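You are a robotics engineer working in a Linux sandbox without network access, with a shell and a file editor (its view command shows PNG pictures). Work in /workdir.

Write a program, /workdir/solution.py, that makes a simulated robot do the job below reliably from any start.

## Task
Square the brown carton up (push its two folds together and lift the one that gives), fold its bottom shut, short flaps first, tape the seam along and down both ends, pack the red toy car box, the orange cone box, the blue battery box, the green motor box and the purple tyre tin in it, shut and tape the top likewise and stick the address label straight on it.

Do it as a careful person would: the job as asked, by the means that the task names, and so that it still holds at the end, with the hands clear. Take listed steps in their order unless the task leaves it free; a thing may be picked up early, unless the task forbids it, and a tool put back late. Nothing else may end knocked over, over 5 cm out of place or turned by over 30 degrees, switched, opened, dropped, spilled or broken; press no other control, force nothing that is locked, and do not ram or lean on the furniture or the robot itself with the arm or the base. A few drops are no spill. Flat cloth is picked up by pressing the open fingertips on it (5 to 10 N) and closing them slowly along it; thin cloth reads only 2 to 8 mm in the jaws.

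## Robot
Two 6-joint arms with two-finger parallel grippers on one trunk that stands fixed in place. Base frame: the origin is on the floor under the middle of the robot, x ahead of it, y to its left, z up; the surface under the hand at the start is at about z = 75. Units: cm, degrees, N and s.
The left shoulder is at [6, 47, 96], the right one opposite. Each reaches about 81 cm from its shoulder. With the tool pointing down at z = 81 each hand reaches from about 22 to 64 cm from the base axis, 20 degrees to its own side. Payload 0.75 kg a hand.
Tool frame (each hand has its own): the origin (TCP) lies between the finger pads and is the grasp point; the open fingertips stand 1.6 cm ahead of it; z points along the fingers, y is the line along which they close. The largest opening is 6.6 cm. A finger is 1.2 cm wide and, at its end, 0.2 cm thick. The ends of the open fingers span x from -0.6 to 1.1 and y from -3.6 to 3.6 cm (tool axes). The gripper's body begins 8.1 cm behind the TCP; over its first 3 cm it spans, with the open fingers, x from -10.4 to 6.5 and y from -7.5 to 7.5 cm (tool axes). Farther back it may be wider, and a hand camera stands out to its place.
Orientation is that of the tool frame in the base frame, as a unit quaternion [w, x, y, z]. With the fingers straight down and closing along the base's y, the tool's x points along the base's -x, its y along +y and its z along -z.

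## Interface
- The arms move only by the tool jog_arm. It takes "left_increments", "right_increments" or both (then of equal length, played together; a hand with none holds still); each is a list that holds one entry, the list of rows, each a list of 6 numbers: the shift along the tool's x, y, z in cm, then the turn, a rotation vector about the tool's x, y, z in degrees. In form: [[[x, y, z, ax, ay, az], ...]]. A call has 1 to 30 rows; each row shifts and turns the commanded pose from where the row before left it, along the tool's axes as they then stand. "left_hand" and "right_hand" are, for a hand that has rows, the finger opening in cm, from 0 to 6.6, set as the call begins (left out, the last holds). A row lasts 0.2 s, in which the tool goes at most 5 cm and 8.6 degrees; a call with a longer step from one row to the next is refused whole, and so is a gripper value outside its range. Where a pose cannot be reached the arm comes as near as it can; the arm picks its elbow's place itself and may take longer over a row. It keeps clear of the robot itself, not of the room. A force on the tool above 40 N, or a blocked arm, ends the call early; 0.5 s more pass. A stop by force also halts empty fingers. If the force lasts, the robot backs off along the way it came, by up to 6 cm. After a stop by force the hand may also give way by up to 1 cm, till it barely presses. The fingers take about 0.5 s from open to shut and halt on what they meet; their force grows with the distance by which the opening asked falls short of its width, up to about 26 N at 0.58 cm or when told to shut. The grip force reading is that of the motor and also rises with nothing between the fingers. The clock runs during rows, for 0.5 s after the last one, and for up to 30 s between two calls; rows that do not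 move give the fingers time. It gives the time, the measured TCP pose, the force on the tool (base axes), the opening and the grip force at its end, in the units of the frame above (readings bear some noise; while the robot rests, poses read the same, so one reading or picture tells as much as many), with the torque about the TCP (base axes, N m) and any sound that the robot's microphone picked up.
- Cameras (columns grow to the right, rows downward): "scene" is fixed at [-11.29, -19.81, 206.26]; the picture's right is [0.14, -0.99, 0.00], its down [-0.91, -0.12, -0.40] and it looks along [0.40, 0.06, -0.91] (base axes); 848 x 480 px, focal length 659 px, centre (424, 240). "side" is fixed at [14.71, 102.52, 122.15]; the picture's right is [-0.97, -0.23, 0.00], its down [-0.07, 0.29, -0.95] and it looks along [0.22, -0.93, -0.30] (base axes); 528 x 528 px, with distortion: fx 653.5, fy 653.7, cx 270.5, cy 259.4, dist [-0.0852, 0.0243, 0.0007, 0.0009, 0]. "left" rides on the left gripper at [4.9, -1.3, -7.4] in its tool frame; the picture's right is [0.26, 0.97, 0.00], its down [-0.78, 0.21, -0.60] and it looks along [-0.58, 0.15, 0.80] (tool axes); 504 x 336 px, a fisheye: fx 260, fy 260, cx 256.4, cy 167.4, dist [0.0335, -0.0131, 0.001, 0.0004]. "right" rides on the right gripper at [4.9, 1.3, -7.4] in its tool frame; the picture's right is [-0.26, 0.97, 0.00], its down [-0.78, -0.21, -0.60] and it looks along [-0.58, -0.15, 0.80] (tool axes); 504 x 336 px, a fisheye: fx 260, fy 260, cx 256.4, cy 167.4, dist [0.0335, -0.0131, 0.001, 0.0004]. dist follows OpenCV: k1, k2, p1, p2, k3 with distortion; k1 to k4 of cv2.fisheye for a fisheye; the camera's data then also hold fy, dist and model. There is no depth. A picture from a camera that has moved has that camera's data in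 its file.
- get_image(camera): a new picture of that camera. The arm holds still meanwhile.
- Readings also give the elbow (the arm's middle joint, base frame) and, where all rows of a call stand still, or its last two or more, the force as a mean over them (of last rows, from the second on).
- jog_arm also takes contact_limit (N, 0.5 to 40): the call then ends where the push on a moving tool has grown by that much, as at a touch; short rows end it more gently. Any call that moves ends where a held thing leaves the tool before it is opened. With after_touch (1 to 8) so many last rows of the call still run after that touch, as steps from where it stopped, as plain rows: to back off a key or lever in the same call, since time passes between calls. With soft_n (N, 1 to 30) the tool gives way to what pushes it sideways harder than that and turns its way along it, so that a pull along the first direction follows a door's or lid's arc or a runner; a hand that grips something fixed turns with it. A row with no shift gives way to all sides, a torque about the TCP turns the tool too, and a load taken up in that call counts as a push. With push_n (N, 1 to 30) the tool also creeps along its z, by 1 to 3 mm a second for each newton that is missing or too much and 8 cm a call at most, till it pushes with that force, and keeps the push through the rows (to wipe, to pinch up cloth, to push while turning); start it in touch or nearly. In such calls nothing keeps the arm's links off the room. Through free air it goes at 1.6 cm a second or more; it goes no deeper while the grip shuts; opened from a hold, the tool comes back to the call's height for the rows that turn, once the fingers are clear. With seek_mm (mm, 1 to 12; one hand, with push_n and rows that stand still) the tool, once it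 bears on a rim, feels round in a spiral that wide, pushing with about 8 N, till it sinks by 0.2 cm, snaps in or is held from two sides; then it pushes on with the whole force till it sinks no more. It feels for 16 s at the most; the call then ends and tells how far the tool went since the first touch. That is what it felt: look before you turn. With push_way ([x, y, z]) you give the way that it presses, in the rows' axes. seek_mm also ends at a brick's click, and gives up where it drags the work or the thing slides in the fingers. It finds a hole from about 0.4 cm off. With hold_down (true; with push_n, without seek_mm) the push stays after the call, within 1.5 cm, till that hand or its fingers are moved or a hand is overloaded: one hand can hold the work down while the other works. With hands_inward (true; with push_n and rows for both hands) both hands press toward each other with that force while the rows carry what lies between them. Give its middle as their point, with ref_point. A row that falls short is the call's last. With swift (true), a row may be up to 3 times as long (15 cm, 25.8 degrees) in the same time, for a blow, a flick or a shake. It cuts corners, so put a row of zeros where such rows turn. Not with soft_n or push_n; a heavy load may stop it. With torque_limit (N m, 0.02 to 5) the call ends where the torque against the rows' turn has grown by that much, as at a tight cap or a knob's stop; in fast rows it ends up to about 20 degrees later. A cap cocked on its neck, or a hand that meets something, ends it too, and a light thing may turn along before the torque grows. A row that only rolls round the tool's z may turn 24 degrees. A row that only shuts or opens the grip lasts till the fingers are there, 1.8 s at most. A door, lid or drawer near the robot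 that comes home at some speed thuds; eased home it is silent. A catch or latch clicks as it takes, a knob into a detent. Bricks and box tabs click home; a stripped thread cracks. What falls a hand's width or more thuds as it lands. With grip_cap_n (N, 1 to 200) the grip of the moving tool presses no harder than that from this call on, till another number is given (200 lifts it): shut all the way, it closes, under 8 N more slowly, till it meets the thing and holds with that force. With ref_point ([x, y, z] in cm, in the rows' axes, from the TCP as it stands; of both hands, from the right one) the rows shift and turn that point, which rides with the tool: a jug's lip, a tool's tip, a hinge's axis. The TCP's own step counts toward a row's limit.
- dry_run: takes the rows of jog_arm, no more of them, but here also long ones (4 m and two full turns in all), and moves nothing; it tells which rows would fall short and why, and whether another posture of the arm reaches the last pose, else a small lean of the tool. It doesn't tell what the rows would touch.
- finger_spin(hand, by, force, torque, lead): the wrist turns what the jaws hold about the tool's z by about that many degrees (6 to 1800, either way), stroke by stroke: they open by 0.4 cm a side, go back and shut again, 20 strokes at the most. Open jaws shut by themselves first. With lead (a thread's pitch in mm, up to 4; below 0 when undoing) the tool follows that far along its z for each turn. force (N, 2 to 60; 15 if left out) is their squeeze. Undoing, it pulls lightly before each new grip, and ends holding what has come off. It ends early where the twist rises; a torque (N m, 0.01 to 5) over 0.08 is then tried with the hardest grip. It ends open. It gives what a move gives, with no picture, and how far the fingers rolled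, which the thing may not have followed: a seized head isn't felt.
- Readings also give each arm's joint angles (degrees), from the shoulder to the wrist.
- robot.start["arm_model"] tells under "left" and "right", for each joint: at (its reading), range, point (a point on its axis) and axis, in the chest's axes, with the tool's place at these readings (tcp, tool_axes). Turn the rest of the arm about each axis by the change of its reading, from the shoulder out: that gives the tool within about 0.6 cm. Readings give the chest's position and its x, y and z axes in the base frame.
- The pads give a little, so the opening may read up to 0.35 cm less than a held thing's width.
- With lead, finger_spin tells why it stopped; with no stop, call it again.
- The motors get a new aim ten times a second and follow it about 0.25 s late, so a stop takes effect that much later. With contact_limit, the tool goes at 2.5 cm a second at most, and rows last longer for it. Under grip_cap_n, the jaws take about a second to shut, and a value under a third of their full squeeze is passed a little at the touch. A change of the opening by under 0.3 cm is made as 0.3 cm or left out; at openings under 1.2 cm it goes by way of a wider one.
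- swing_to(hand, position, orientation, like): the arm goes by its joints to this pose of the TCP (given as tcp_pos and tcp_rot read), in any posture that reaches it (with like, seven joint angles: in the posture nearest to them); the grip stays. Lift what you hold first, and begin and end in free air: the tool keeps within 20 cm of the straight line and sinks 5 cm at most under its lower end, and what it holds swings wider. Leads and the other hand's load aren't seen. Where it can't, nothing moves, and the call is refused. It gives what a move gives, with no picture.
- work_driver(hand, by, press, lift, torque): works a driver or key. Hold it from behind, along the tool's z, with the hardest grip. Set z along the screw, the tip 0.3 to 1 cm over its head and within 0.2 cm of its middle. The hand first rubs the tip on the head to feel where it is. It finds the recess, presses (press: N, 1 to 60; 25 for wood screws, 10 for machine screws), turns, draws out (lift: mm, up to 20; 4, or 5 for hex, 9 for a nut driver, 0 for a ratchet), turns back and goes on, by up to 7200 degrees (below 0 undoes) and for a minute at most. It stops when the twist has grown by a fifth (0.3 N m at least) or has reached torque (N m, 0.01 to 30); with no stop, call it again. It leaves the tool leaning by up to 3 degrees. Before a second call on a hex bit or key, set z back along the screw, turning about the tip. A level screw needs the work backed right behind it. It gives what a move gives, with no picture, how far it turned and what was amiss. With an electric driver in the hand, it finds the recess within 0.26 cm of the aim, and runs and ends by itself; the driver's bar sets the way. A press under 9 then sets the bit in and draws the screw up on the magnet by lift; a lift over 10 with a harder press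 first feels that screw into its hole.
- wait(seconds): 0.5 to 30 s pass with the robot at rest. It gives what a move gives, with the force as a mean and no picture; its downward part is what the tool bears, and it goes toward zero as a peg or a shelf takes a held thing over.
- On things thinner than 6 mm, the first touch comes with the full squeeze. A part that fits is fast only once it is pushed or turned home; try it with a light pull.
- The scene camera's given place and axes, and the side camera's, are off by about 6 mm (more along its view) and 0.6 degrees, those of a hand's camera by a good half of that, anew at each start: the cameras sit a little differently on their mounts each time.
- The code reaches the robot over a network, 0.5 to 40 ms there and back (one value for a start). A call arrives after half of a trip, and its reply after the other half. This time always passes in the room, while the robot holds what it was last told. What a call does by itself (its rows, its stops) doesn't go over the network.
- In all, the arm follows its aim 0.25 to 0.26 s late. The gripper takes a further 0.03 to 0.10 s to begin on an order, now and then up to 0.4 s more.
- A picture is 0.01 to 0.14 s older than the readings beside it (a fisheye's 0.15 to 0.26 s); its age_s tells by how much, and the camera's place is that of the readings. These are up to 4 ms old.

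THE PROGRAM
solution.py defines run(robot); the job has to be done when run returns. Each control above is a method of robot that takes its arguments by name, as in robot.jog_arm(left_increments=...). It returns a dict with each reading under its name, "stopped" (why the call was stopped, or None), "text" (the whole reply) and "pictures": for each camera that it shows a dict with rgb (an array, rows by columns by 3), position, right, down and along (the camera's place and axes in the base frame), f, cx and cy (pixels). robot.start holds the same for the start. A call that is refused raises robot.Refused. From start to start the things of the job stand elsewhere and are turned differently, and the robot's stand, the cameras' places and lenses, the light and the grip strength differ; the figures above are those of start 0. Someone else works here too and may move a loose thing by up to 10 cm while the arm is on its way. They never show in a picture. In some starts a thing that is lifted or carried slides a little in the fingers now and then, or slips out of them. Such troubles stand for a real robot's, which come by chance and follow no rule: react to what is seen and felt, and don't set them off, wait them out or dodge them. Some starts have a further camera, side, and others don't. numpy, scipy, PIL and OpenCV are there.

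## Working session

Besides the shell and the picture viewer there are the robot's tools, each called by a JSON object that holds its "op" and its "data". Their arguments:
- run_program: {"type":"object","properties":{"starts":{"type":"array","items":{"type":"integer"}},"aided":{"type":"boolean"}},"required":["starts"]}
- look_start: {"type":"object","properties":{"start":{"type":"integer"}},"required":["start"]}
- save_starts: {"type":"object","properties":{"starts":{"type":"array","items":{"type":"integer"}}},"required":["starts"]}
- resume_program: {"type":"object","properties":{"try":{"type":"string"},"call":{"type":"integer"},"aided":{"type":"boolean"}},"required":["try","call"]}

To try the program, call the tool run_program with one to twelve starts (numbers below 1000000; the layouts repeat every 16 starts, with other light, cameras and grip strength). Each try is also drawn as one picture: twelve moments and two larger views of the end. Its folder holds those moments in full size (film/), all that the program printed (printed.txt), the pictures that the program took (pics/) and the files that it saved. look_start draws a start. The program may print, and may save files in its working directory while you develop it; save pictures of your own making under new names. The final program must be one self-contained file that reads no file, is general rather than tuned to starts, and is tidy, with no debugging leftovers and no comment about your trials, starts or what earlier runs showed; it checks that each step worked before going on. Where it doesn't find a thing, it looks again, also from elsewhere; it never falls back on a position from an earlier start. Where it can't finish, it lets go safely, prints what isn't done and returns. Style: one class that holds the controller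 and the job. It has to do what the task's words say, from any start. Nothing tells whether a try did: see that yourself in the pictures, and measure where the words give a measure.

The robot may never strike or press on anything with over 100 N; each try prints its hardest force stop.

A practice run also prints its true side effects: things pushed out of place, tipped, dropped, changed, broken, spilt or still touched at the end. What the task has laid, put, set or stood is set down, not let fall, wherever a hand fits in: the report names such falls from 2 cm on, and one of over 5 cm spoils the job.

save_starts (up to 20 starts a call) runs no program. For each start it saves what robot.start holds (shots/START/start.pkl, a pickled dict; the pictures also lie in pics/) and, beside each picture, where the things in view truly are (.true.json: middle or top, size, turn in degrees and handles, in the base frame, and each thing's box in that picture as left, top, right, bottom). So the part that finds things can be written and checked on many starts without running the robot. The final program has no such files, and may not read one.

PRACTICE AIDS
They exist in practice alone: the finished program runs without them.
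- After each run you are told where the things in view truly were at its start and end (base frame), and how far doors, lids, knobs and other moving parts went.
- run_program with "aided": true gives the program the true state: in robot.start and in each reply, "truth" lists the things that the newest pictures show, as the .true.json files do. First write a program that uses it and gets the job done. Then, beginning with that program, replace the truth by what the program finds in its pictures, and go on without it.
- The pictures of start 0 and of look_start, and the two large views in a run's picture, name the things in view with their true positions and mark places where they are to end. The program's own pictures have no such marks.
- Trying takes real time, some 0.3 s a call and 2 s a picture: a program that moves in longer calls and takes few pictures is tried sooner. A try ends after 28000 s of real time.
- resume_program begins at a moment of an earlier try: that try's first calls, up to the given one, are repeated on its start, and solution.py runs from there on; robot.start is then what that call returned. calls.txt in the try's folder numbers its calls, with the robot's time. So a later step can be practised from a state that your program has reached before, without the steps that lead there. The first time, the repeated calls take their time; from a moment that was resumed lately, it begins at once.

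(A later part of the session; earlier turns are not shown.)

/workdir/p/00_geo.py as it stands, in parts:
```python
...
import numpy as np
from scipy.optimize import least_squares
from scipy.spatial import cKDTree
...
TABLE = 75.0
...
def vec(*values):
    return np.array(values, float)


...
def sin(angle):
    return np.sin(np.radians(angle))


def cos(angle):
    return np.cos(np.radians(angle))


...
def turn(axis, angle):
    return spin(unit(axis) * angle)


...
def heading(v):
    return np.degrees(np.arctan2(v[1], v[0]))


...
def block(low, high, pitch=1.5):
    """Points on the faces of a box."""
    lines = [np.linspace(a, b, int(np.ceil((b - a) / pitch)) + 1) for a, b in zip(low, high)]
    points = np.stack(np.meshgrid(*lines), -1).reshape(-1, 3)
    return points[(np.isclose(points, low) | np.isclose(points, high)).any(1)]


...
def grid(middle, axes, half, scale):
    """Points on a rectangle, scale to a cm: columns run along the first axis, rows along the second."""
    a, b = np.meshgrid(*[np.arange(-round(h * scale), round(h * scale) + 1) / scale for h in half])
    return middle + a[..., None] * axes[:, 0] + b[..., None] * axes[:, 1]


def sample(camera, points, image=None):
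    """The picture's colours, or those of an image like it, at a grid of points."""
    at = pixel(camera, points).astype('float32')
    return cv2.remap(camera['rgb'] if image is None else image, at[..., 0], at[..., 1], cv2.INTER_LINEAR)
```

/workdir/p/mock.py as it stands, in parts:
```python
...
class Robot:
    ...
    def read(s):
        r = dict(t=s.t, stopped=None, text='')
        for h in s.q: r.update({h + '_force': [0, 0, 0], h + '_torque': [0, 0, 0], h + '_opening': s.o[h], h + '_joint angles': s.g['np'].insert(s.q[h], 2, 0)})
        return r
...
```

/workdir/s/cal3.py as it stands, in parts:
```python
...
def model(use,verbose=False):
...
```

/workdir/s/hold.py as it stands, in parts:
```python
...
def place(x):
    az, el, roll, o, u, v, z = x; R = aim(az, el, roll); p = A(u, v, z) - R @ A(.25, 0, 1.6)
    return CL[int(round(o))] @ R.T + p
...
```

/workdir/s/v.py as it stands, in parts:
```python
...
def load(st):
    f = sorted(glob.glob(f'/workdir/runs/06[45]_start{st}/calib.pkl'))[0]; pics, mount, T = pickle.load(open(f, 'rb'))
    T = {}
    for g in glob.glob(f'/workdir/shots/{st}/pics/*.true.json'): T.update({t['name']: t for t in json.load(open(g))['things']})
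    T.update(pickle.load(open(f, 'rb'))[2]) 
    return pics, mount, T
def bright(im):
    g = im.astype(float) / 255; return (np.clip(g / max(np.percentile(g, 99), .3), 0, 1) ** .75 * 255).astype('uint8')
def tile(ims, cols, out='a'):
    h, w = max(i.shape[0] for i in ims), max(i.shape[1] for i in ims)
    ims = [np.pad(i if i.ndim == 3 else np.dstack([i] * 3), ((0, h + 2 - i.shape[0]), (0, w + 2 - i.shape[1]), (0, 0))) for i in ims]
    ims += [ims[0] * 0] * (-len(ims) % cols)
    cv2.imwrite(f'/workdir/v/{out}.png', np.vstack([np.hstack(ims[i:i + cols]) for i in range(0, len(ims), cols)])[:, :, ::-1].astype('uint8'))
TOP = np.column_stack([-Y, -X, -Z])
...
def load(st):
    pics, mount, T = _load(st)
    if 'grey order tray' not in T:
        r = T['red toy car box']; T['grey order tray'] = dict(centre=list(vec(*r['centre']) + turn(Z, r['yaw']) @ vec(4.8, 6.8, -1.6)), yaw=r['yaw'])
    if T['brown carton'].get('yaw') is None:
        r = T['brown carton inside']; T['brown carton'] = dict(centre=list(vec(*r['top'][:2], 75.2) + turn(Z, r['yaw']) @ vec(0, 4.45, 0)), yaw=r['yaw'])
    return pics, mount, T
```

View /workdir/v/a.png

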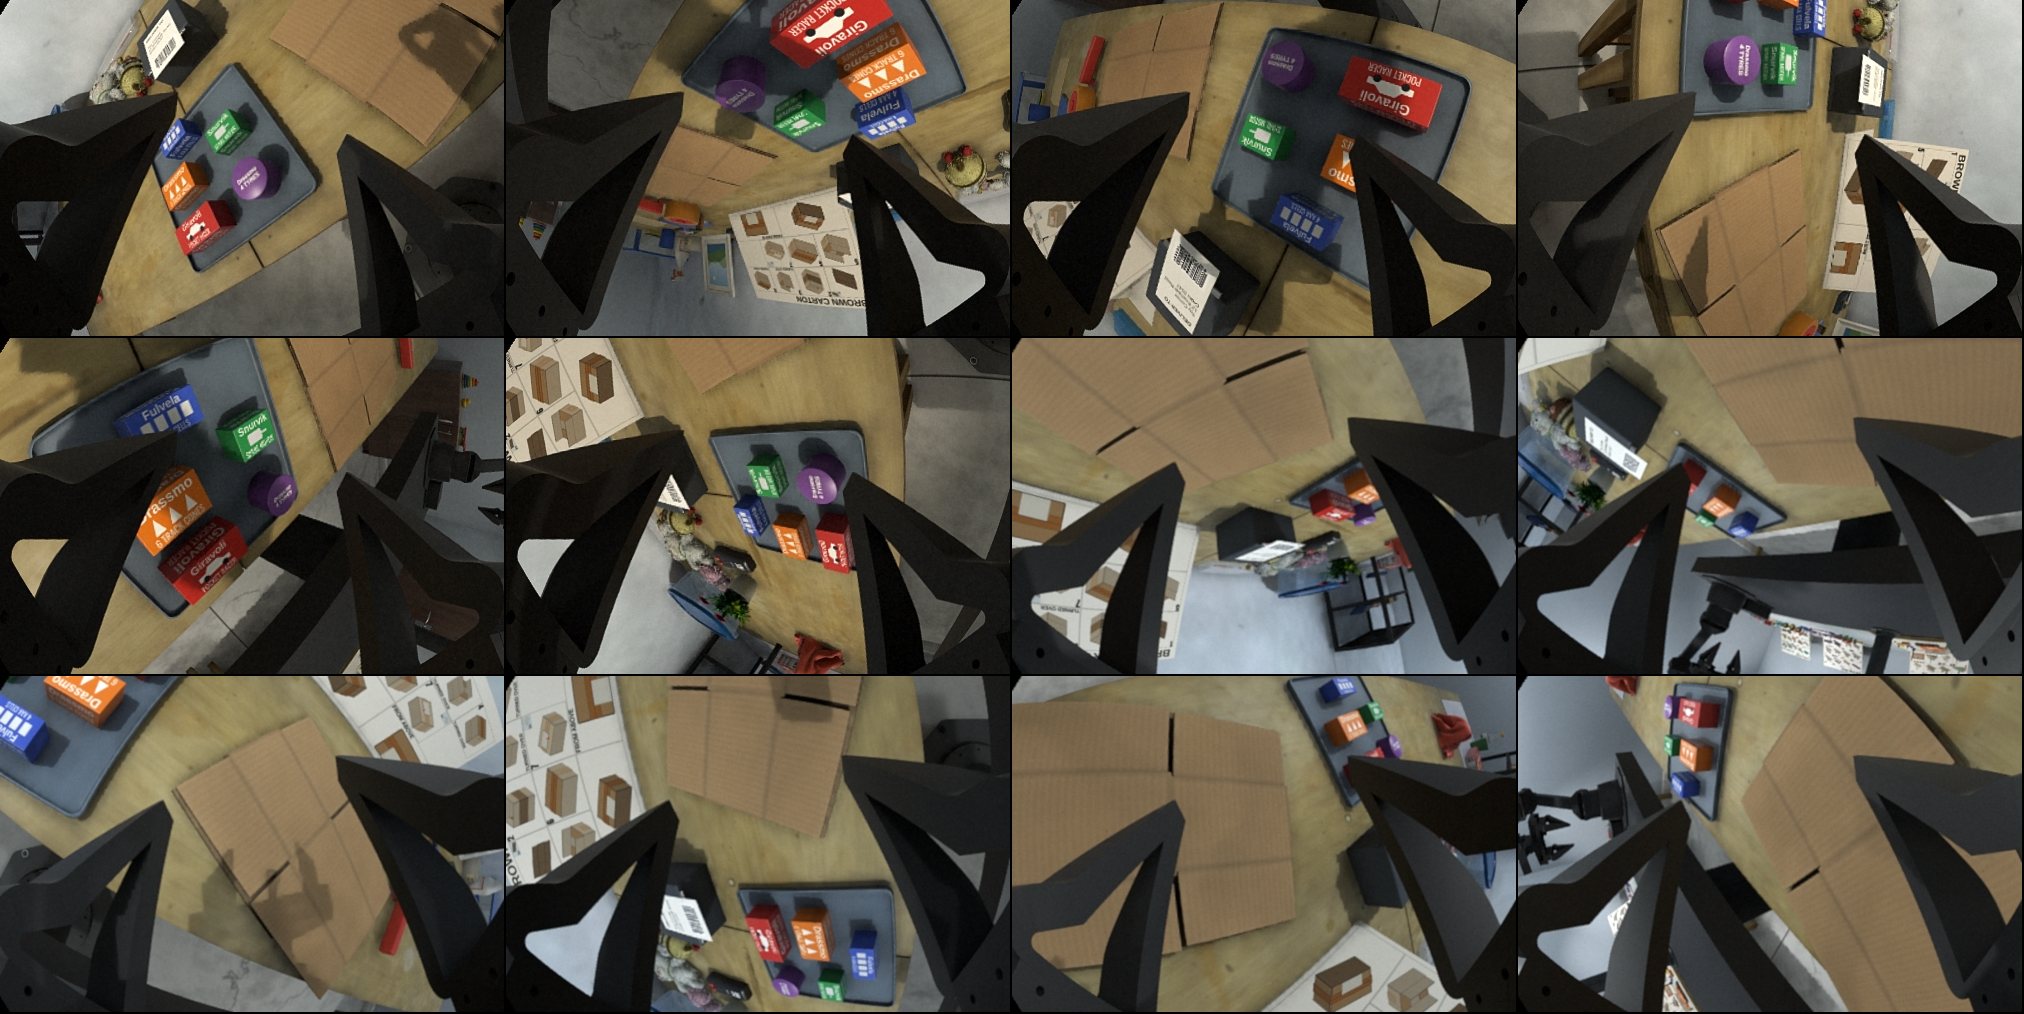

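```bash
cd /workdir; cat > s/v3.py <<'E'
exec(open('/workdir/s/v.py').read())
import collections
D=collections.defaultdict(list); ims=[]
for st in range(16):
    pics, mount, T = load(st); c=pics[0]
    L=np.log(cv2.GaussianBlur(c['rgb'].astype('float32'),(0,0),.7)+2); F=np.dstack([L[...,0]-L[...,1],L[...,1]-L[...,2],L.mean(-1)])
    g=sample(c,grid(vec(48,-5,75),TOP,(65,14),2),F).reshape(-1,3); g=g[g[:,2]>1]
    # wood: the mode among yellowish pixels
    y=g[(g[:,1]>.12)&(g[:,1]<.6)&(abs(g[:,0]-.1)<.25)]; m=vec(np.percentile(y[:,0],25),*np.median(y[:,1:],0))
    for _ in range(8): m=np.median(y[(abs(y[:,0]-m[0])<.04)],0)
    F-=m.astype('float32')-vec(.11,.33,0).astype('float32')
    for n in ['red toy car box','orange cone box','blue battery box','green motor box','purple tyre tin','address label']:
        t=T[n]; g=sample(c,grid(vec(*t['centre'][:2],t['foot_top_z'][1]),turn(Z,t['yaw']),vec(*t['size'][:2])*.35,4),F).reshape(-1,3); s=np.hypot(g[:,0],g[:,1])
        D[n].append(np.median(g[s>np.percentile(s,60)],0) if n[0]!='a' else np.median(g,0))
    t=T['brown carton']; D['carton'].append(np.median(sample(c,grid(vec(*t['centre'])+turn(Z,t['yaw'])@vec(7,0,.7),turn(Z,t['yaw']),(15,10),2),F).reshape(-1,3),0))
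    t=T['grey order tray']; D['tray'].append(np.median(sample(c,grid(vec(*t['centre']),turn(Z,t['yaw']),(10,10),2),F).reshape(-1,3),0))
    o=sample(c,grid(vec(48,-5,75.5), TOP, (68,36), 3.4),F); ims.append(np.clip(128+(o[...,0]-.16-(o[...,1]-.33)*.4)*1500,0,255).astype('uint8'))
for n,v in D.items(): print(n,np.mean(v,0),np.min(v,0),np.max(v,0))
tile(ims[::2],4)
E
python s/v3.py
```

```text
red toy car box [ 1.02  0.05 -0.23] [ 0.32 -0.   -0.51] [1.27 0.11 0.57]
orange cone box [0.54 0.63 0.05] [ 0.35  0.24 -0.16] [0.62 1.01 0.53]
blue battery box [-0.19 -0.52 -0.02] [-0.29 -0.71 -0.28] [-0.11 -0.39  0.23]
green motor box [-0.66  0.36 -0.2 ] [-0.81  0.25 -0.41] [-0.46  0.47  0.02]
purple tyre tin [ 0.37 -0.6  -0.06] [ 0.23 -0.66 -0.17] [ 0.44 -0.43  0.03]
address label [-0.   -0.01  0.75] [-0.01 -0.03  0.69] [0.   0.01 0.86]
carton [ 0.2   0.3  -0.07] [ 0.2   0.28 -0.19] [0.22 0.33 0.02]
tray [-0.09 -0.12 -0.14] [-0.11 -0.14 -0.33] [-0.05 -0.07  0.12]
```

View /workdir/v/a.png

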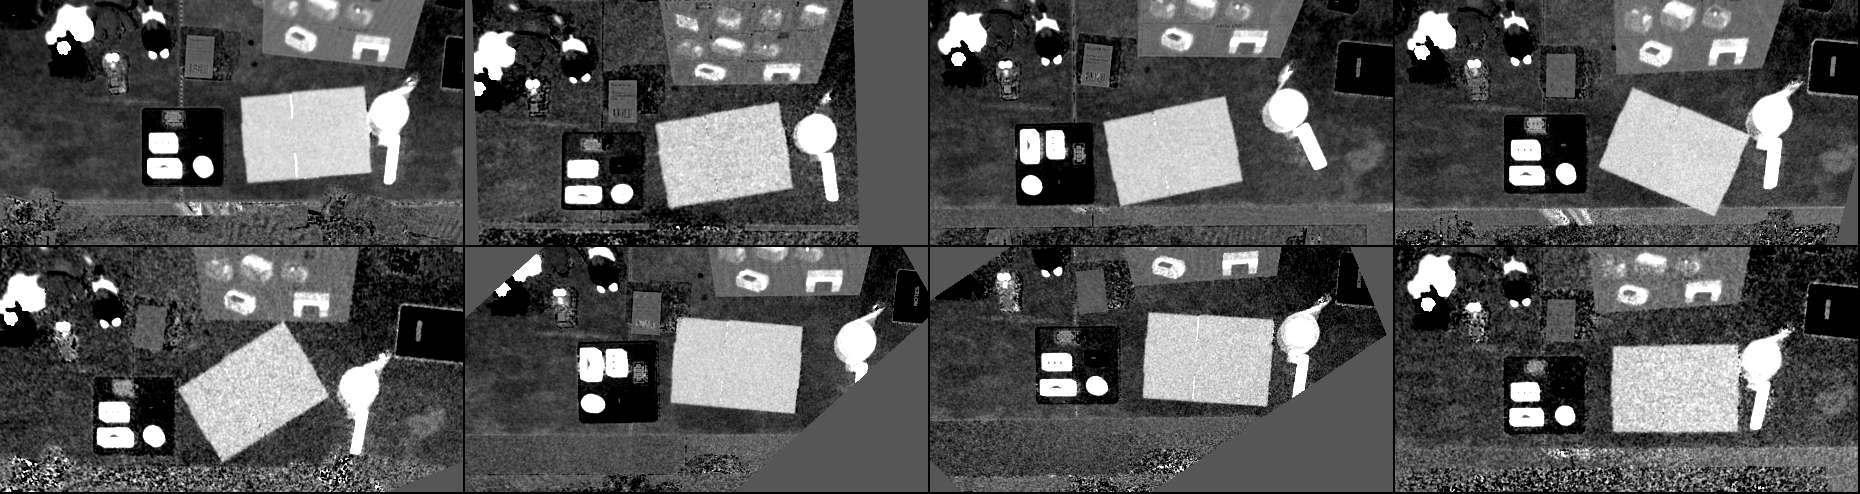

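```bash
cd /workdir; sed -i 's/from scipy.optimize import least_squares/from scipy.optimize import least_squares, minimize/' p/00_geo.py
cat > p/10_see.py <<'E'


def cast(camera, points, height):
    """Where the camera's rays through the points meet a level plane."""
    rays = points - camera['position']
    return camera['position'] + rays * (height - camera['position'][2]) / np.minimum(rays[..., 2:], -0.5)


# ---------------------------------------------------------------- colours and outlines

WOOD = vec(0.11, 0.33, 0)                               # the table's tint, which serves as a white balance
COLOURS = {'red': (3, 22, 0.45, 9), 'orange': (52, 22, 0.62, 9), 'blue': (-110, 25, 0.35, 9),
           'green': (150, 35, 0.35, 9), 'purple': (-58, 25, 0.35, 9), 'brown': (50, 14, 0.2, 0.75),
           'grey': (-127, 45, 0.07, 0.3), 'yellow': (80, 22, 0.17, 0.7)}    # hue, its leeway, least and most chroma


def tint(rgb):
    """The logarithms of red over green, of green over blue and of the brightness."""
    logs = np.log(cv2.GaussianBlur(rgb.astype('float32'), (0, 0), 0.7) + 2)
    return np.dstack([logs[..., 0] - logs[..., 1], logs[..., 1] - logs[..., 2], logs.mean(-1)])


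def likeness(tints, colour):
    """From 1 for the colour down to -1 for another; greys, as of the robot or of print, hardly count."""
    a, b, light = np.moveaxis(tints, -1, 0)
    chroma = np.hypot(a, b)
    if colour == 'white':
        depth = np.minimum((light - 0.2) / 0.3, (0.2 - chroma) / 0.06)
    else:
        hue, slack, least, most = COLOURS[colour]
        off = np.abs((heading((a, b)) - hue + 180) % 360 - 180)
        depth = np.minimum((slack - off) / 6, np.minimum(chroma - least, most - chroma) / (0.25 * least))
    other = np.interp(chroma, (0.15, 0.25), (0.25, 1))
    return (np.clip(0.5 + depth / 2, 0, 1) * (1 + other) - other).astype('float32')


def corners(low, high):
    return block(low, high, 1000)


def slab(length, width, low, high):
    return corners((-length / 2, -width / 2, low), (length / 2, width / 2, high))


def drum(radius, low, high):
    return np.array([(radius * cos(a), radius * sin(a), z) for a in range(0, 360, 20) for z in (low, high)])


def spot(place):
    """The pose on the table that a place, which is x, y and a heading, stands for."""
    return vec(place[0], place[1], TABLE), turn(Z, place[2])


def within(place, points):
    """Points given in the axes of a place, in the base's."""
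    middle, axes = spot(place)
    return middle + np.asarray(points, float) @ axes.T


def outline(camera, solids, plane, scale):
    """How much of each cell of a level grid the convex solids cover, as the camera sees them."""
    mask = np.zeros(plane.shape[:2], 'uint8')
    for points in solids:
        flat = (cast(camera, points, plane[0, 0, 2]) - plane[0, 0])[:, :2] * scale
        cv2.fillConvexPoly(mask, cv2.convexHull(np.round(flat * 16).astype('int32')), 255, cv2.LINE_AA, 4)
    return mask.astype('float32') / 255


def rim(mask, width):
    return cv2.dilate(mask, np.ones((2 * width + 1,) * 2, 'uint8')) - mask


def search(seen, colour, solids, middle, reach, headings, scale=3):
    """The place within reach of the middle where the solids best cover a patch of the colour."""
    points = np.vstack(solids)
    height, radius = TABLE + points[:, 2].mean(), np.ceil(np.linalg.norm(np.ptp(points, axis=0)) * 0.7 + 2)
    middle, reach = vec(*middle[:2], height), np.broadcast_to(reach, 2)
    weights = sample(seen, grid(middle, np.eye(3), reach + radius, scale), likeness(seen['tint'], colour))
    plane, best = grid(middle, np.eye(3), (radius, radius), scale), []
    for angle in headings:
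        mask = outline(seen, [within((*middle[:2], angle), points) for points in solids], plane, scale)
        _, score, _, at = cv2.minMaxLoc(cv2.matchTemplate(weights, mask - 0.7 * rim(mask, scale), cv2.TM_CCORR))
        best.append((score, *(middle[:2] + vec(*at) / scale - reach), angle))
    return vec(*max(best)[1:])


def fit(views, colour, model, guess, steps, scale=6):
    """Adjusts a place, and further figures that shape the model, till its outline covers the colour in all views.

    Gives the figures, and the share of the outline that shows the colour in the view that shows most of it.
    """
    def solids(figures):
        return [within(figures, points) for points in model(*figures[3:])]

    points, layers = np.vstack(solids(guess)), []
    for seen in views:
        flat = cast(seen, points, points[:, 2].mean())
        half = np.minimum(np.ptp(flat, axis=0)[:2] / 2 + 5, 45)
        plane = grid(np.clip((flat.min(0) + flat.max(0)) / 2, points.mean(0) - 25, points.mean(0) + 25), np.eye(3), half, scale)
        layers.append((seen, plane, sample(seen, plane, likeness(seen['tint'], colour))))

    def cost(change):
        shapes = solids(guess + change * steps)
        return 0.02 * change @ change - sum(np.vdot(outline(seen, shapes, plane, scale), weights)
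                                            for seen, plane, weights in layers) / scale ** 2

    change = np.zeros(len(guess))
    for size in (1, -0.5, 0.25):
        simplex = change + size * np.vstack([0 * change, np.eye(len(change))])
        change = minimize(cost, change, method='Nelder-Mead',
                          options={'initial_simplex': simplex, 'xatol': 0.03, 'fatol': 1}).x
    figures = guess + change * steps
    masks = [(outline(seen, solids(figures), plane, scale), weights) for seen, plane, weights in layers]
    return figures, max(np.vdot(mask, weights > 0) / (mask.sum() + 1) for mask, weights in masks)


# ---------------------------------------------------------------- the things

GOODS = {'red': (8.5, 4.0, 3.6), 'orange': (7.0, 4.2, 3.2), 'blue': (6.0, 3.1, 3.6), 'green': (5.0, 3.6, 3.0),
         'purple': (4.9, 4.9, 3.6)}
SHAPES = {'flat carton': ('brown', [slab(25.4, 37.2, 0.2, 0.8)]),
          'tray': ('grey', [slab(23, 24, 0.2, 1.1)]),
          'label': ('white', [slab(11.4, 7.6, 7.48, 7.52)]),
          'gun': ('red', [drum(3.3, 5.3, 5.4) + (0, 0, 0), corners((-19.5, -4.1, 1.6), (-6, -1.9, 4.2))]),
          **{name: (name, [drum(size[0] / 2, 0.4, 0.4 + size[2]) if name == 'purple' else slab(*size[:2], 0.4, 0.4 + size[2])])
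             for name, size in GOODS.items()}}
E
cat > s/v4.py <<'E'
exec(open('/workdir/s/v.py').read()); exec(open('/workdir/p/10_see.py').read())
NM={'red':'red toy car box','orange':'orange cone box','blue':'blue battery box','green':'green motor box','purple':'purple tyre tin','label':'address label','tray':'grey order tray'}
def truth(T,n):
    if n=='flat carton': t=T['brown carton']; return vec(*within((*t['centre'][:2],t['yaw']+90),(0,-7.5,0))[:2],t['yaw']+90)
    if n=='gun': return None
    t=T[NM[n]]; return vec(*t['centre'][:2],t['yaw']+(90 if n in('label','tray') else 0))
def balance(c):
    F=tint(c['rgb']); g=sample(c,grid(vec(48,-5,75),np.eye(3),(14,60),2),F).reshape(-1,3)
    y=g[(g[:,1]>.12)&(g[:,1]<.6)&(abs(g[:,0]-.1)<.25)]; m=vec(np.percentile(y[:,0],25),0,0)
    for _ in range(8): m=np.median(y[(abs(y[:,0]-m[0])<.04)],0)
    return (F-(m-WOOD)).astype('float32')
def survey(c):
    P={}
    def find(n,mid,reach,hs):
        col,sol=SHAPES[n]; p=search(c,col,sol,mid,reach,hs); P[n],q=fit([c],col,lambda:sol,p,vec(.5,.5,5)); P[n+'q']=q
    find('flat carton',(45,-15),(20,30),range(-45,46,5))
    find('purple',(42,10),(24,35),[0])
    for n in ('red','orange','blue','green'): find(n,P['purple'],22,range(0,180,15))
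    find('tray',np.mean([P[n] for n in GOODS],0),8,range(0,180,5))
    find('label',(55,5),(22,35),range(-40,41,10))
    find('gun',(48,-48),(20,22),range(-50,51,5))
    return P
if __name__=='__main__':
  ims=[]
  for st in range(16):
    pics, mount, T = load(st); c=pics[0]; c['tint']=balance(c); t0=time.time(); P=survey(c); s=f'{st:2d} {time.time()-t0:.1f}s'
    for n in SHAPES:
        t=truth(T,n)
        if t is None: s+=f" gun {P[n].round(1)} {P[n+'q']:.1f}"; continue
        e=P[n]-t; e[2]=(e[2]+45)%90-45 if n!='purple' else 0; s+=f" {n[:2]} {e[0]:4.1f},{e[1]:4.1f},{e[2]:2.0f} {P[n+'q']:.1f}"
    print(s)
    if st in (0,2,4,5,8,9,12,15):
        g=grid(vec(*P['gun'][:2],78),turn(Z,P['gun'][2])@TOP,(14,23),10); im=bright(sample(c,g))
        for sol in SHAPES['gun'][1]:
            u=(cast(c,within(P['gun'],sol),78)-g[0,0])@turn(Z,P['gun'][2])@TOP*10; cv2.polylines(im,[cv2.convexHull(u[:,:2].astype('int32'))],1,(0,255,255))
        ims.append(im)
  tile(ims,4)
E
python s/v4.py
```

```text
 0 0.4s fl  1.3,-0.2, 1 1.0 tr  1.1,-0.2, 0 0.6 la  1.1,-0.1, 0 1.0 gun [ 48.9 -50.2  -7.2] 0.9 re  1.6,-0.1,-1 0.7 or -19.3,-11.1,31 0.2 bl  1.2,-0.2, 0 0.8 gr  1.2,-0.2, 1 0.8 pu  1.3,-0.2, 0 0.8
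 1 0.4s fl -0.1,-0.8, 0 1.0 tr -0.4,-0.6, 0 0.6 la -0.2,-0.5, 0 1.0 gun [ 57.4 -40.   -5.1] 0.9 re  0.2,-4.3,40 0.3 or -8.4,-16.6,-20 0.0 bl -0.2,-0.7, 1 0.7 gr -0.3,-0.7, 0 0.8 pu -0.4,-0.6, 0 0.8
 2 0.4s fl -0.9,-2.1,-0 1.0 tr -0.8,-1.9,-0 0.6 la -0.8,-1.9, 0 1.0 gun [ 44.3 -38.8   7.1] 0.9 re -0.3,-1.9,-2 0.5 or  0.5,-6.3,-45 0.2 bl -0.6,-2.0, 2 0.7 gr -0.6,-1.9, 0 0.8 pu -0.8,-1.7, 0 0.7
 3 0.4s fl  1.1, 1.2,-0 1.0 tr  1.2, 1.3,-0 0.6 la  1.2, 1.2, 1 1.0 gun [ 50.3 -40.1  12.5] 0.9 re  1.8, 1.4,-0 0.7 or -19.3,-9.9,34 0.2 bl  1.4, 1.3,-0 0.8 gr  1.3, 1.3,-0 0.8 pu  1.4, 1.3, 0 0.8
 4 0.4s fl -0.4, 0.6, 1 1.0 tr -0.8, 0.6, 1 0.6 la -0.6, 0.8, 1 1.0 gun [ 50.4 -40.   24.1] 0.9 re -0.7, 0.7, 1 0.8 or -0.4, 0.3,-1 0.5 bl -0.5, 0.6,-1 0.8 gr -0.6, 0.6, 0 0.9 pu -0.7, 0.7, 0 0.8
 5 0.4s fl -0.3,-0.1, 0 1.0 tr -0.6, 0.0, 0 0.6 la -0.4, 0.0, 1 1.0 gun [ 51.9 -45.8   1.3] 0.9 re -0.1,-3.8,41 0.3 or  0.8,-5.3,-26 0.1 bl -0.4,-0.1, 2 0.6 gr -0.3,-0.1, 3 0.7 pu -0.5,-0.0, 0 0.7
 6 0.4s fl -0.5,-1.2, 2 1.0 tr -0.9,-0.7, 0 0.6 la -0.6,-0.6,-0 1.0 gun [ 47.9 -45.4  -6.9] 0.9 re -0.5,-0.5,-1 0.7 or -21.6,-12.2,25 0.2 bl -0.7,-0.6, 0 0.7 gr -0.7,-0.7, 0 0.7 pu -0.8,-0.7, 0 0.8
 7 0.4s fl -0.1, 0.6, 0 1.0 tr -0.2, 0.7, 0 0.6 la -0.2, 0.8, 1 1.0 gun [ 51.3 -38.8  -8.1] 0.9 re -0.1, 0.6, 0 0.8 or -0.4,-0.5, 0 0.4 bl -0.1, 0.7,-1 0.8 gr -0.1, 0.7,-1 0.8 pu -0.1, 0.6, 0 0.8
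 8 0.4s fl -0.3,-1.0, 0 1.0 tr -0.3,-0.9,-0 0.6 la -0.3,-0.8, 0 1.0 gun [ 41.1 -41.6 -11.5] 0.9 re  0.0,-0.8,-0 0.7 or  0.0,-4.9,38 0.2 bl -0.2,-0.9,-0 0.8 gr -0.2,-0.9,-2 0.8 pu -0.3,-0.9, 0 0.8
 9 0.4s fl -0.2,-1.2,-0 1.0 tr -0.2,-1.0,-0 0.6 la -0.1,-1.1,-0 1.0 gun [ 54.9 -45.  -19. ] 0.5 re  0.4,-1.1,-1 0.7 or -0.8,-1.1, 9 0.4 bl  0.0,-1.0, 1 0.7 gr  0.1,-1.1,-0 0.7 pu -0.0,-1.1, 0 0.8
10 0.4s fl -0.1,-0.6, 0 1.0 tr -0.2,-0.4, 0 0.6 la  0.0,-0.3,-0 1.0 gun [ 55.  -50.8  -6.3] 0.6 re -0.1,-0.3, 0 0.8 or  0.2, 0.5, 1 0.5 bl -0.1,-0.4,-1 0.8 gr -0.1,-0.4,-0 0.8 pu -0.1,-0.3, 0 0.8
11 0.4s fl  1.5, 0.3, 1 1.0 tr  1.3, 0.6, 0 0.7 la  1.4, 0.6, 0 1.0 gun [ 47.3 -38.5   6.6] 0.9 re  1.5, 0.6,-0 0.8 or  1.3, 0.6,11 0.5 bl  1.5, 0.6,-1 0.8 gr  1.4, 0.5,-1 0.8 pu  1.4, 0.5, 0 0.8
12 0.4s fl  0.2, 0.1, 1 1.0 tr -0.4, 0.4, 1 0.6 la -0.2, 0.5, 0 1.0 gun [ 57.5 -44.1  -8.2] 0.8 re -0.1, 0.3, 1 0.8 or  0.2, 0.6,-1 0.5 bl -0.2, 0.3,-0 0.8 gr -0.1, 0.3,-0 0.8 pu -0.2, 0.3, 0 0.7
13 0.4s fl  0.0, 0.3,-0 1.0 tr  0.0, 1.1, 0 0.7 la  0.4, 1.0,-1 1.0 gun [ 52.9 -45.4  -2.2] 0.9 re  0.1, 1.2, 1 0.7 or  1.1,-3.1,43 0.2 bl  0.4, 1.1, 0 0.7 gr  0.2, 1.0,-0 0.8 pu  0.0, 0.9, 0 0.7
14 0.4s fl  1.0,-0.4, 0 1.0 tr  0.8,-0.4, 0 0.7 la  0.8,-0.2, 0 1.0 gun [ 49.6 -43.3 -12.4] 0.9 re  1.1,-0.3,-0 0.7 or  1.5,-4.7,39 0.2 bl  0.9,-0.3, 1 0.7 gr  1.1,-0.3,-0 0.7 pu  1.0,-0.4, 0 0.7
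15 0.4s fl  0.2,-0.7, 1 1.0 tr -0.3,-0.3, 1 0.6 la  0.0,-0.1, 1 1.0 gun [ 53.7 -53.6  -3.7] 0.6 re  0.3,-0.2, 0 0.8 or -0.9,-0.8, 7 0.4 bl -0.2,-0.5, 2 0.8 gr -0.1,-0.3, 1 0.9 pu -0.2,-0.1, 0 0.8
```

View /workdir/v/a.png

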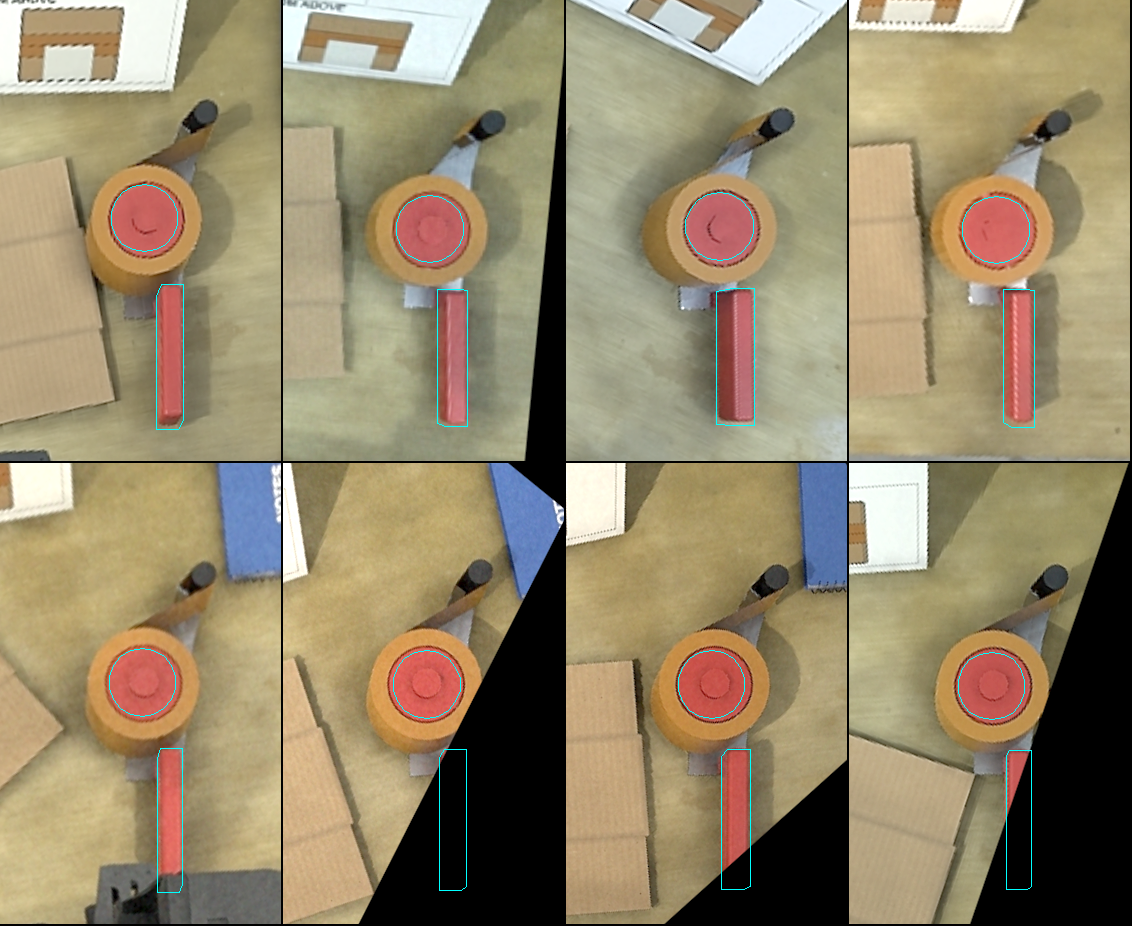

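```bash
cd /workdir; cat > s/v5.py <<'E'
__name__='x'; exec(open('/workdir/s/v4.py').read()); ims=[]
for st in (0,1,5,13):
    pics, mount, T = load(st); c=pics[0]; F=balance(c); g=grid(vec(*T['orange cone box']['centre'])-3*X,TOP,(8,9),14)
    ims+=[sample(c,g)]+[(sample(c,g,likeness(F,k))*127+128).astype('uint8') for k in ('orange','red')]
    f=sample(c,grid(vec(*T['orange cone box']['centre'][:2],78.6),TOP,(2.8,1.4),3),F).reshape(-1,3); print(st,np.percentile(heading(f.T),[5,25,50,75,95]),np.percentile(np.hypot(f[:,0],f[:,1]),[5,25,50,75,95]),np.percentile(f[:,2],[5,50,95]))
tile(ims,6)
E
python s/v5.py
```

```text
0 [30.94 36.7  40.8  44.95 54.48] [0.19 0.42 0.53 0.66 1.06] [-0.57  0.23  0.68]
1 [23.19 28.76 32.04 34.23 36.1 ] [0.12 0.26 0.33 0.4  0.5 ] [0.46 0.64 0.93]
5 [36.44 39.47 41.56 43.14 44.87] [0.27 0.41 0.5  0.6  0.75] [0.13 0.32 0.65]
13 [25.6  32.8  40.3  48.79 55.64] [0.19 0.39 0.55 0.88 1.16] [-0.79  0.33  0.74]
```

View /workdir/v/a.png

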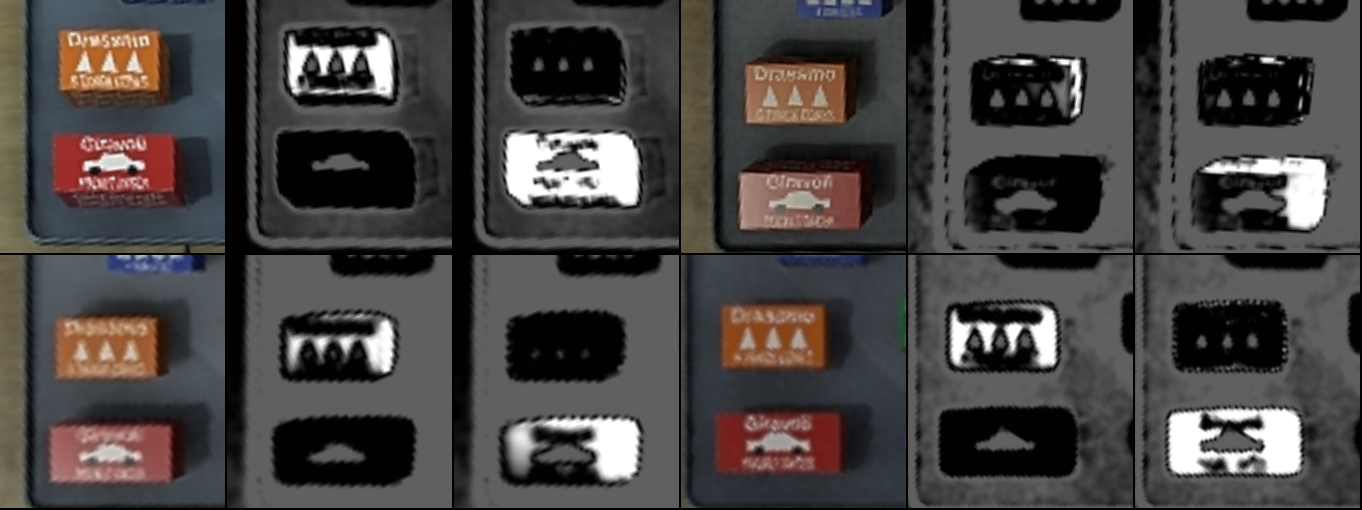

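```bash
cd /workdir; python - <<'E'
s=open('p/10_see.py').read()
a=s.index("WOOD = "); b=s.index("def corners")
s=s[:a]+'''WOOD = vec(1.116, 1, 0.719)                             # the table's colour, which serves as a white balance
COLOURS = {'red': (0, 18, 0.42, 9), 'orange': (36, 14, 0.5, 9), 'blue': (-108, 25, 0.35, 9),
           'green': (145, 35, 0.3, 9), 'purple': (-62, 25, 0.35, 9), 'brown': (46, 13, 0.2, 0.7),
           'grey': (-127, 45, 0.07, 0.3), 'yellow': (75, 22, 0.17, 0.7)}    # hue, its leeway, least and most chroma


def balance(views):
    """What a camera's colours must be multiplied by, going by the bare wood in its pictures."""
    plane = grid(vec(48, -5, TABLE), np.eye(3), (20, 60), 1)
    logs = np.log(np.vstack([sample(seen, plane, cv2.blur(seen['rgb'], (3, 3))).reshape(-1, 3) for seen in views]) + 0.5)
    ratios = logs[logs[:, 1] > 3.7] - logs[logs[:, 1] > 3.7, 1:2]
    ratios = ratios[(np.abs(ratios - np.log(WOOD)) < (0.25, 1, 0.2)).all(1)]
    wood = np.percentile(ratios, 20, axis=0)
    for _ in range(8):
        wood = np.median(ratios[np.abs(ratios[:, 0] - wood[0]) < 0.04], axis=0)
    return WOOD / np.exp(wood)


def tint(rgb, gains):
    """Hue, chroma and the brightness beside that of wood and card; glare changes neither of the first two."""
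    red, green, blue = cv2.split(cv2.GaussianBlur((rgb * gains).astype('float32'), (0, 0), 0.7))
    hue, chroma = heading((red - green, green - blue)), np.hypot(red - green, green - blue)
    light = (red + green + blue) / 3 + 2
    level = np.percentile(np.append(light[(np.abs(hue - 60) < 22) & (chroma > 0.2 * light) & (light > 30)], 90), 65)
    return hue, chroma / np.minimum(light, level), light / level


def likeness(seen, colour):
    """From 1 for the colour down to -1 for another; greys, as of the robot or of print, hardly count."""
    hue, chroma, light = seen['tint']
    if colour == 'white':
        depth = np.minimum((light - 1.2) / 0.35, (0.2 - chroma / light) / 0.06)
    else:
        middle, slack, least, most = COLOURS[colour]
        depth = np.minimum((slack - np.abs((hue - middle + 180) % 360 - 180)) / 6,
                           np.minimum(chroma - least, most - chroma) / (0.25 * least))
    other = np.interp(chroma / np.maximum(light, 1) ** 2, (0.15, 0.25), (0.25, 1))
    return (np.clip(0.5 + depth / 2, 0, 1) * (1 + other) - other).astype('float32')


'''+s[b:]
s=s.replace("likeness(seen['tint'], colour)","likeness(seen, colour)").replace("drum(3.3, 5.3, 5.4) + (0, 0, 0), corners((-19.5, -4.1, 1.6), (-6, -1.9, 4.2))","drum(3.7, 5.3, 5.4), corners((-19.3, -4.0, 1.8), (-6.1, -2.0, 4.0))")
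open('p/10_see.py','w').write(s)
s=open('s/v4.py').read(); a=s.index('def balance'); b=s.index('def survey'); s=s[:a]+s[b:]
s=s.replace("c['tint']=balance(c)","c['tint']=tint(c['rgb'],balance([c]))"); open('s/v4.py','w').write(s)
E
python s/v4.py; python - <<'E'
__name__='x'; exec(open('/workdir/s/v4.py').read())
for st in (1,4,9):
    pics,_,_=load(st)
    for g in (pics[1:7],pics[7:13]): print(st,balance(g)[::2],*[balance([p])[::2] for p in g])
E
```

```text
 0 0.4s fl  1.3,-0.3, 1 1.0 tr  1.2,-0.1, 0 0.6 la  1.1,-0.1, 0 1.0 gun [ 48.9 -50.3  -7.4] 0.9 re  1.5,-0.1,-0 0.8 or  1.9, 0.1, 2 0.7 bl  1.2,-0.2,-1 0.9 gr  1.2,-0.1, 0 0.9 pu  1.3,-0.2, 0 0.9
 1 0.4s fl -0.1,-0.8, 0 1.0 tr -0.4,-0.6, 0 0.6 la -0.2,-0.4,-0 1.0 gun [ 57.3 -40.2  -5.9] 1.0 re -0.3,-0.5, 0 0.8 or -0.8,-0.3,-2 0.7 bl -0.3,-0.5, 1 0.9 gr -0.3,-0.6,-0 0.9 pu -0.4,-0.6, 0 0.9
 2 0.4s fl -0.9,-2.1,-0 1.0 tr -0.8,-1.9,-0 0.6 la -0.8,-1.9,-0 1.0 gun [ 44.3 -38.9   7. ] 0.9 re -0.6,-1.8, 1 0.9 or -0.7,-1.7, 0 0.9 bl -0.6,-1.9, 2 0.9 gr -0.7,-1.9,-0 0.9 pu -0.8,-1.7, 0 0.9
 3 0.4s fl  1.1, 1.2, 0 1.0 tr  1.2, 1.3, 0 0.6 la  1.2, 1.2, 1 1.0 gun [ 50.3 -40.1  12.6] 0.9 re  1.6, 1.4, 1 0.8 or  2.1, 1.6,-1 0.7 bl  1.3, 1.3,-0 0.9 gr  1.3, 1.4,-0 0.9 pu  1.3, 1.3, 0 0.9
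 4 0.4s fl -0.4, 0.6, 1 1.0 tr -0.8, 0.6, 1 0.6 la -0.6, 0.8, 1 1.0 gun [ 50.4 -40.1  23.9] 0.9 re -0.7, 0.7, 1 0.9 or -0.4, 0.8, 3 0.8 bl -0.5, 0.6,-1 0.9 gr -0.6, 0.6, 1 0.9 pu -0.7, 0.7, 0 0.9
 5 0.4s fl -0.3,-0.2, 0 1.0 tr -0.6, 0.0, 0 0.6 la -0.5, 0.1, 1 1.0 gun [ 52.  -45.8   1.2] 0.9 re -0.4,-0.1, 1 0.8 or -0.4,-0.1, 2 0.9 bl -0.4, 0.1, 3 0.9 gr -0.4,-0.0, 0 0.9 pu -0.5,-0.1, 0 0.9
 6 0.4s fl -0.5,-1.2, 2 1.0 tr -0.9,-0.7, 0 0.6 la -0.6,-0.6,-0 1.0 gun [ 47.9 -45.6  -7.4] 1.0 re -0.6,-0.4,-0 0.8 or -0.1,-0.3,-0 0.7 bl -0.7,-0.6, 0 0.9 gr -0.7,-0.6, 0 0.8 pu -0.8,-0.7, 0 0.9
 7 0.4s fl -0.0, 0.7, 0 1.0 tr -0.2, 0.7, 0 0.6 la -0.2, 0.8, 0 1.0 gun [ 51.3 -38.8  -7.7] 0.9 re -0.1, 0.6, 1 0.9 or -0.0, 0.5, 0 0.8 bl -0.1, 0.7,-1 0.9 gr -0.1, 0.6,-3 0.9 pu -0.0, 0.6, 0 0.9
 8 0.3s fl -0.3,-1.0, 0 1.0 tr -0.3,-0.8, 0 0.6 la -0.3,-0.8, 0 1.0 gun [ 41.1 -41.6 -11.5] 0.9 re  0.0,-0.8,-0 0.8 or -0.3,-0.8,-12 0.7 bl -0.2,-0.9,-0 0.9 gr -0.2,-0.9,-0 0.9 pu -0.3,-0.9, 0 0.9
 9 0.3s fl -0.2,-1.2,-0 1.0 tr -0.2,-1.0,-0 0.6 la -0.1,-1.1,-0 1.0 gun [ 55.  -44.9 -19.7] 0.5 re  0.4,-1.1,-1 0.8 or  0.3,-1.0, 2 0.8 bl  0.0,-1.0, 1 0.9 gr  0.1,-1.1, 1 0.9 pu -0.0,-1.1, 0 0.9
10 0.4s fl -0.1,-0.6, 0 1.0 tr -0.1,-0.3, 0 0.6 la  0.0,-0.4, 0 1.0 gun [ 55.  -50.9  -6.6] 0.7 re -0.0,-0.4,-0 0.9 or  0.2, 0.0, 0 0.8 bl -0.1,-0.5,-1 0.9 gr -0.2,-0.4,-1 0.9 pu -0.2,-0.4, 0 0.9
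11 0.3s fl  1.5, 0.3, 1 1.0 tr  1.3, 0.6, 0 0.7 la  1.4, 0.6, 0 1.0 gun [ 47.1 -38.7   6.5] 1.0 re  1.4, 0.6,-0 0.9 or  1.7, 0.7, 0 0.8 bl  1.4, 0.6, 0 0.9 gr  1.4, 0.6, 0 0.9 pu  1.3, 0.5, 0 0.9
12 0.4s fl  0.2, 0.1, 1 1.0 tr -0.4, 0.4, 1 0.6 la -0.2, 0.5, 0 1.0 gun [ 57.5 -44.4  -9.6] 0.9 re -0.2, 0.4,-0 0.9 or  0.1, 0.4, 1 0.8 bl -0.2, 0.5,-0 0.9 gr -0.1, 0.4,-1 0.9 pu -0.2, 0.3, 0 0.9
13 0.4s fl  0.1, 0.3,-0 1.0 tr  0.0, 1.1, 0 0.7 la  0.4, 1.0,-1 1.0 gun [ 52.8 -45.4  -2.4] 0.9 re  0.0, 1.2, 0 0.9 or  0.2, 1.2,-1 0.8 bl  0.3, 1.2, 1 0.9 gr  0.2, 0.9, 0 0.9 pu -0.0, 0.9, 0 1.0
14 0.4s fl  1.0,-0.4, 0 1.0 tr  0.8,-0.3, 0 0.6 la  0.8,-0.2, 0 1.0 gun [ 49.7 -43.3 -12.1] 0.9 re  1.1,-0.3,-0 0.8 or  1.4,-0.1, 1 0.8 bl  0.9,-0.3,-0 0.9 gr  1.0,-0.3,-0 0.9 pu  1.0,-0.3, 0 0.9
15 0.4s fl  0.2,-0.7, 1 1.0 tr -0.3,-0.2, 1 0.6 la  0.0,-0.1, 1 1.0 gun [ 53.7 -53.7  -5. ] 0.7 re  0.2,-0.2, 0 0.8 or -0.3,-0.4, 2 0.8 bl -0.2,-0.5, 2 1.0 gr -0.1,-0.3, 2 0.9 pu -0.2,-0.1, 0 1.0
1 [0.96 1.13] [0.97 1.12] [0.95 1.14] [0.96 1.13] [0.96 1.13] [0.96 1.12] [0.96 1.14]
1 [1.04 1.06] [1.04 1.07] [1.04 1.03] [1.03 1.08] [1.04 1.09] [1.05 1.03] [1.05 1.  ]
4 [1.04 0.94] [1.03 0.98] [1.03 0.93] [1.04 0.91] [1.03 0.95] [1.05 0.9 ] [1.03 0.98]
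4 [1.05 0.94] [1.05 0.95] [1.05 0.95] [1.06 0.92] [1.05 0.96] [1.05 0.94] [1.05 0.92]
9 [1.   1.05] [1.   1.04] [0.99 1.07] [1.01 1.01] [0.99 1.07] [1.   1.02] [0.99 1.08]
9 [1.07 0.99] [1.07 0.99] [1.07 0.96] [1.07 0.98] [1.06 1.03] [1.07 1.  ] [1.07 0.97]
```

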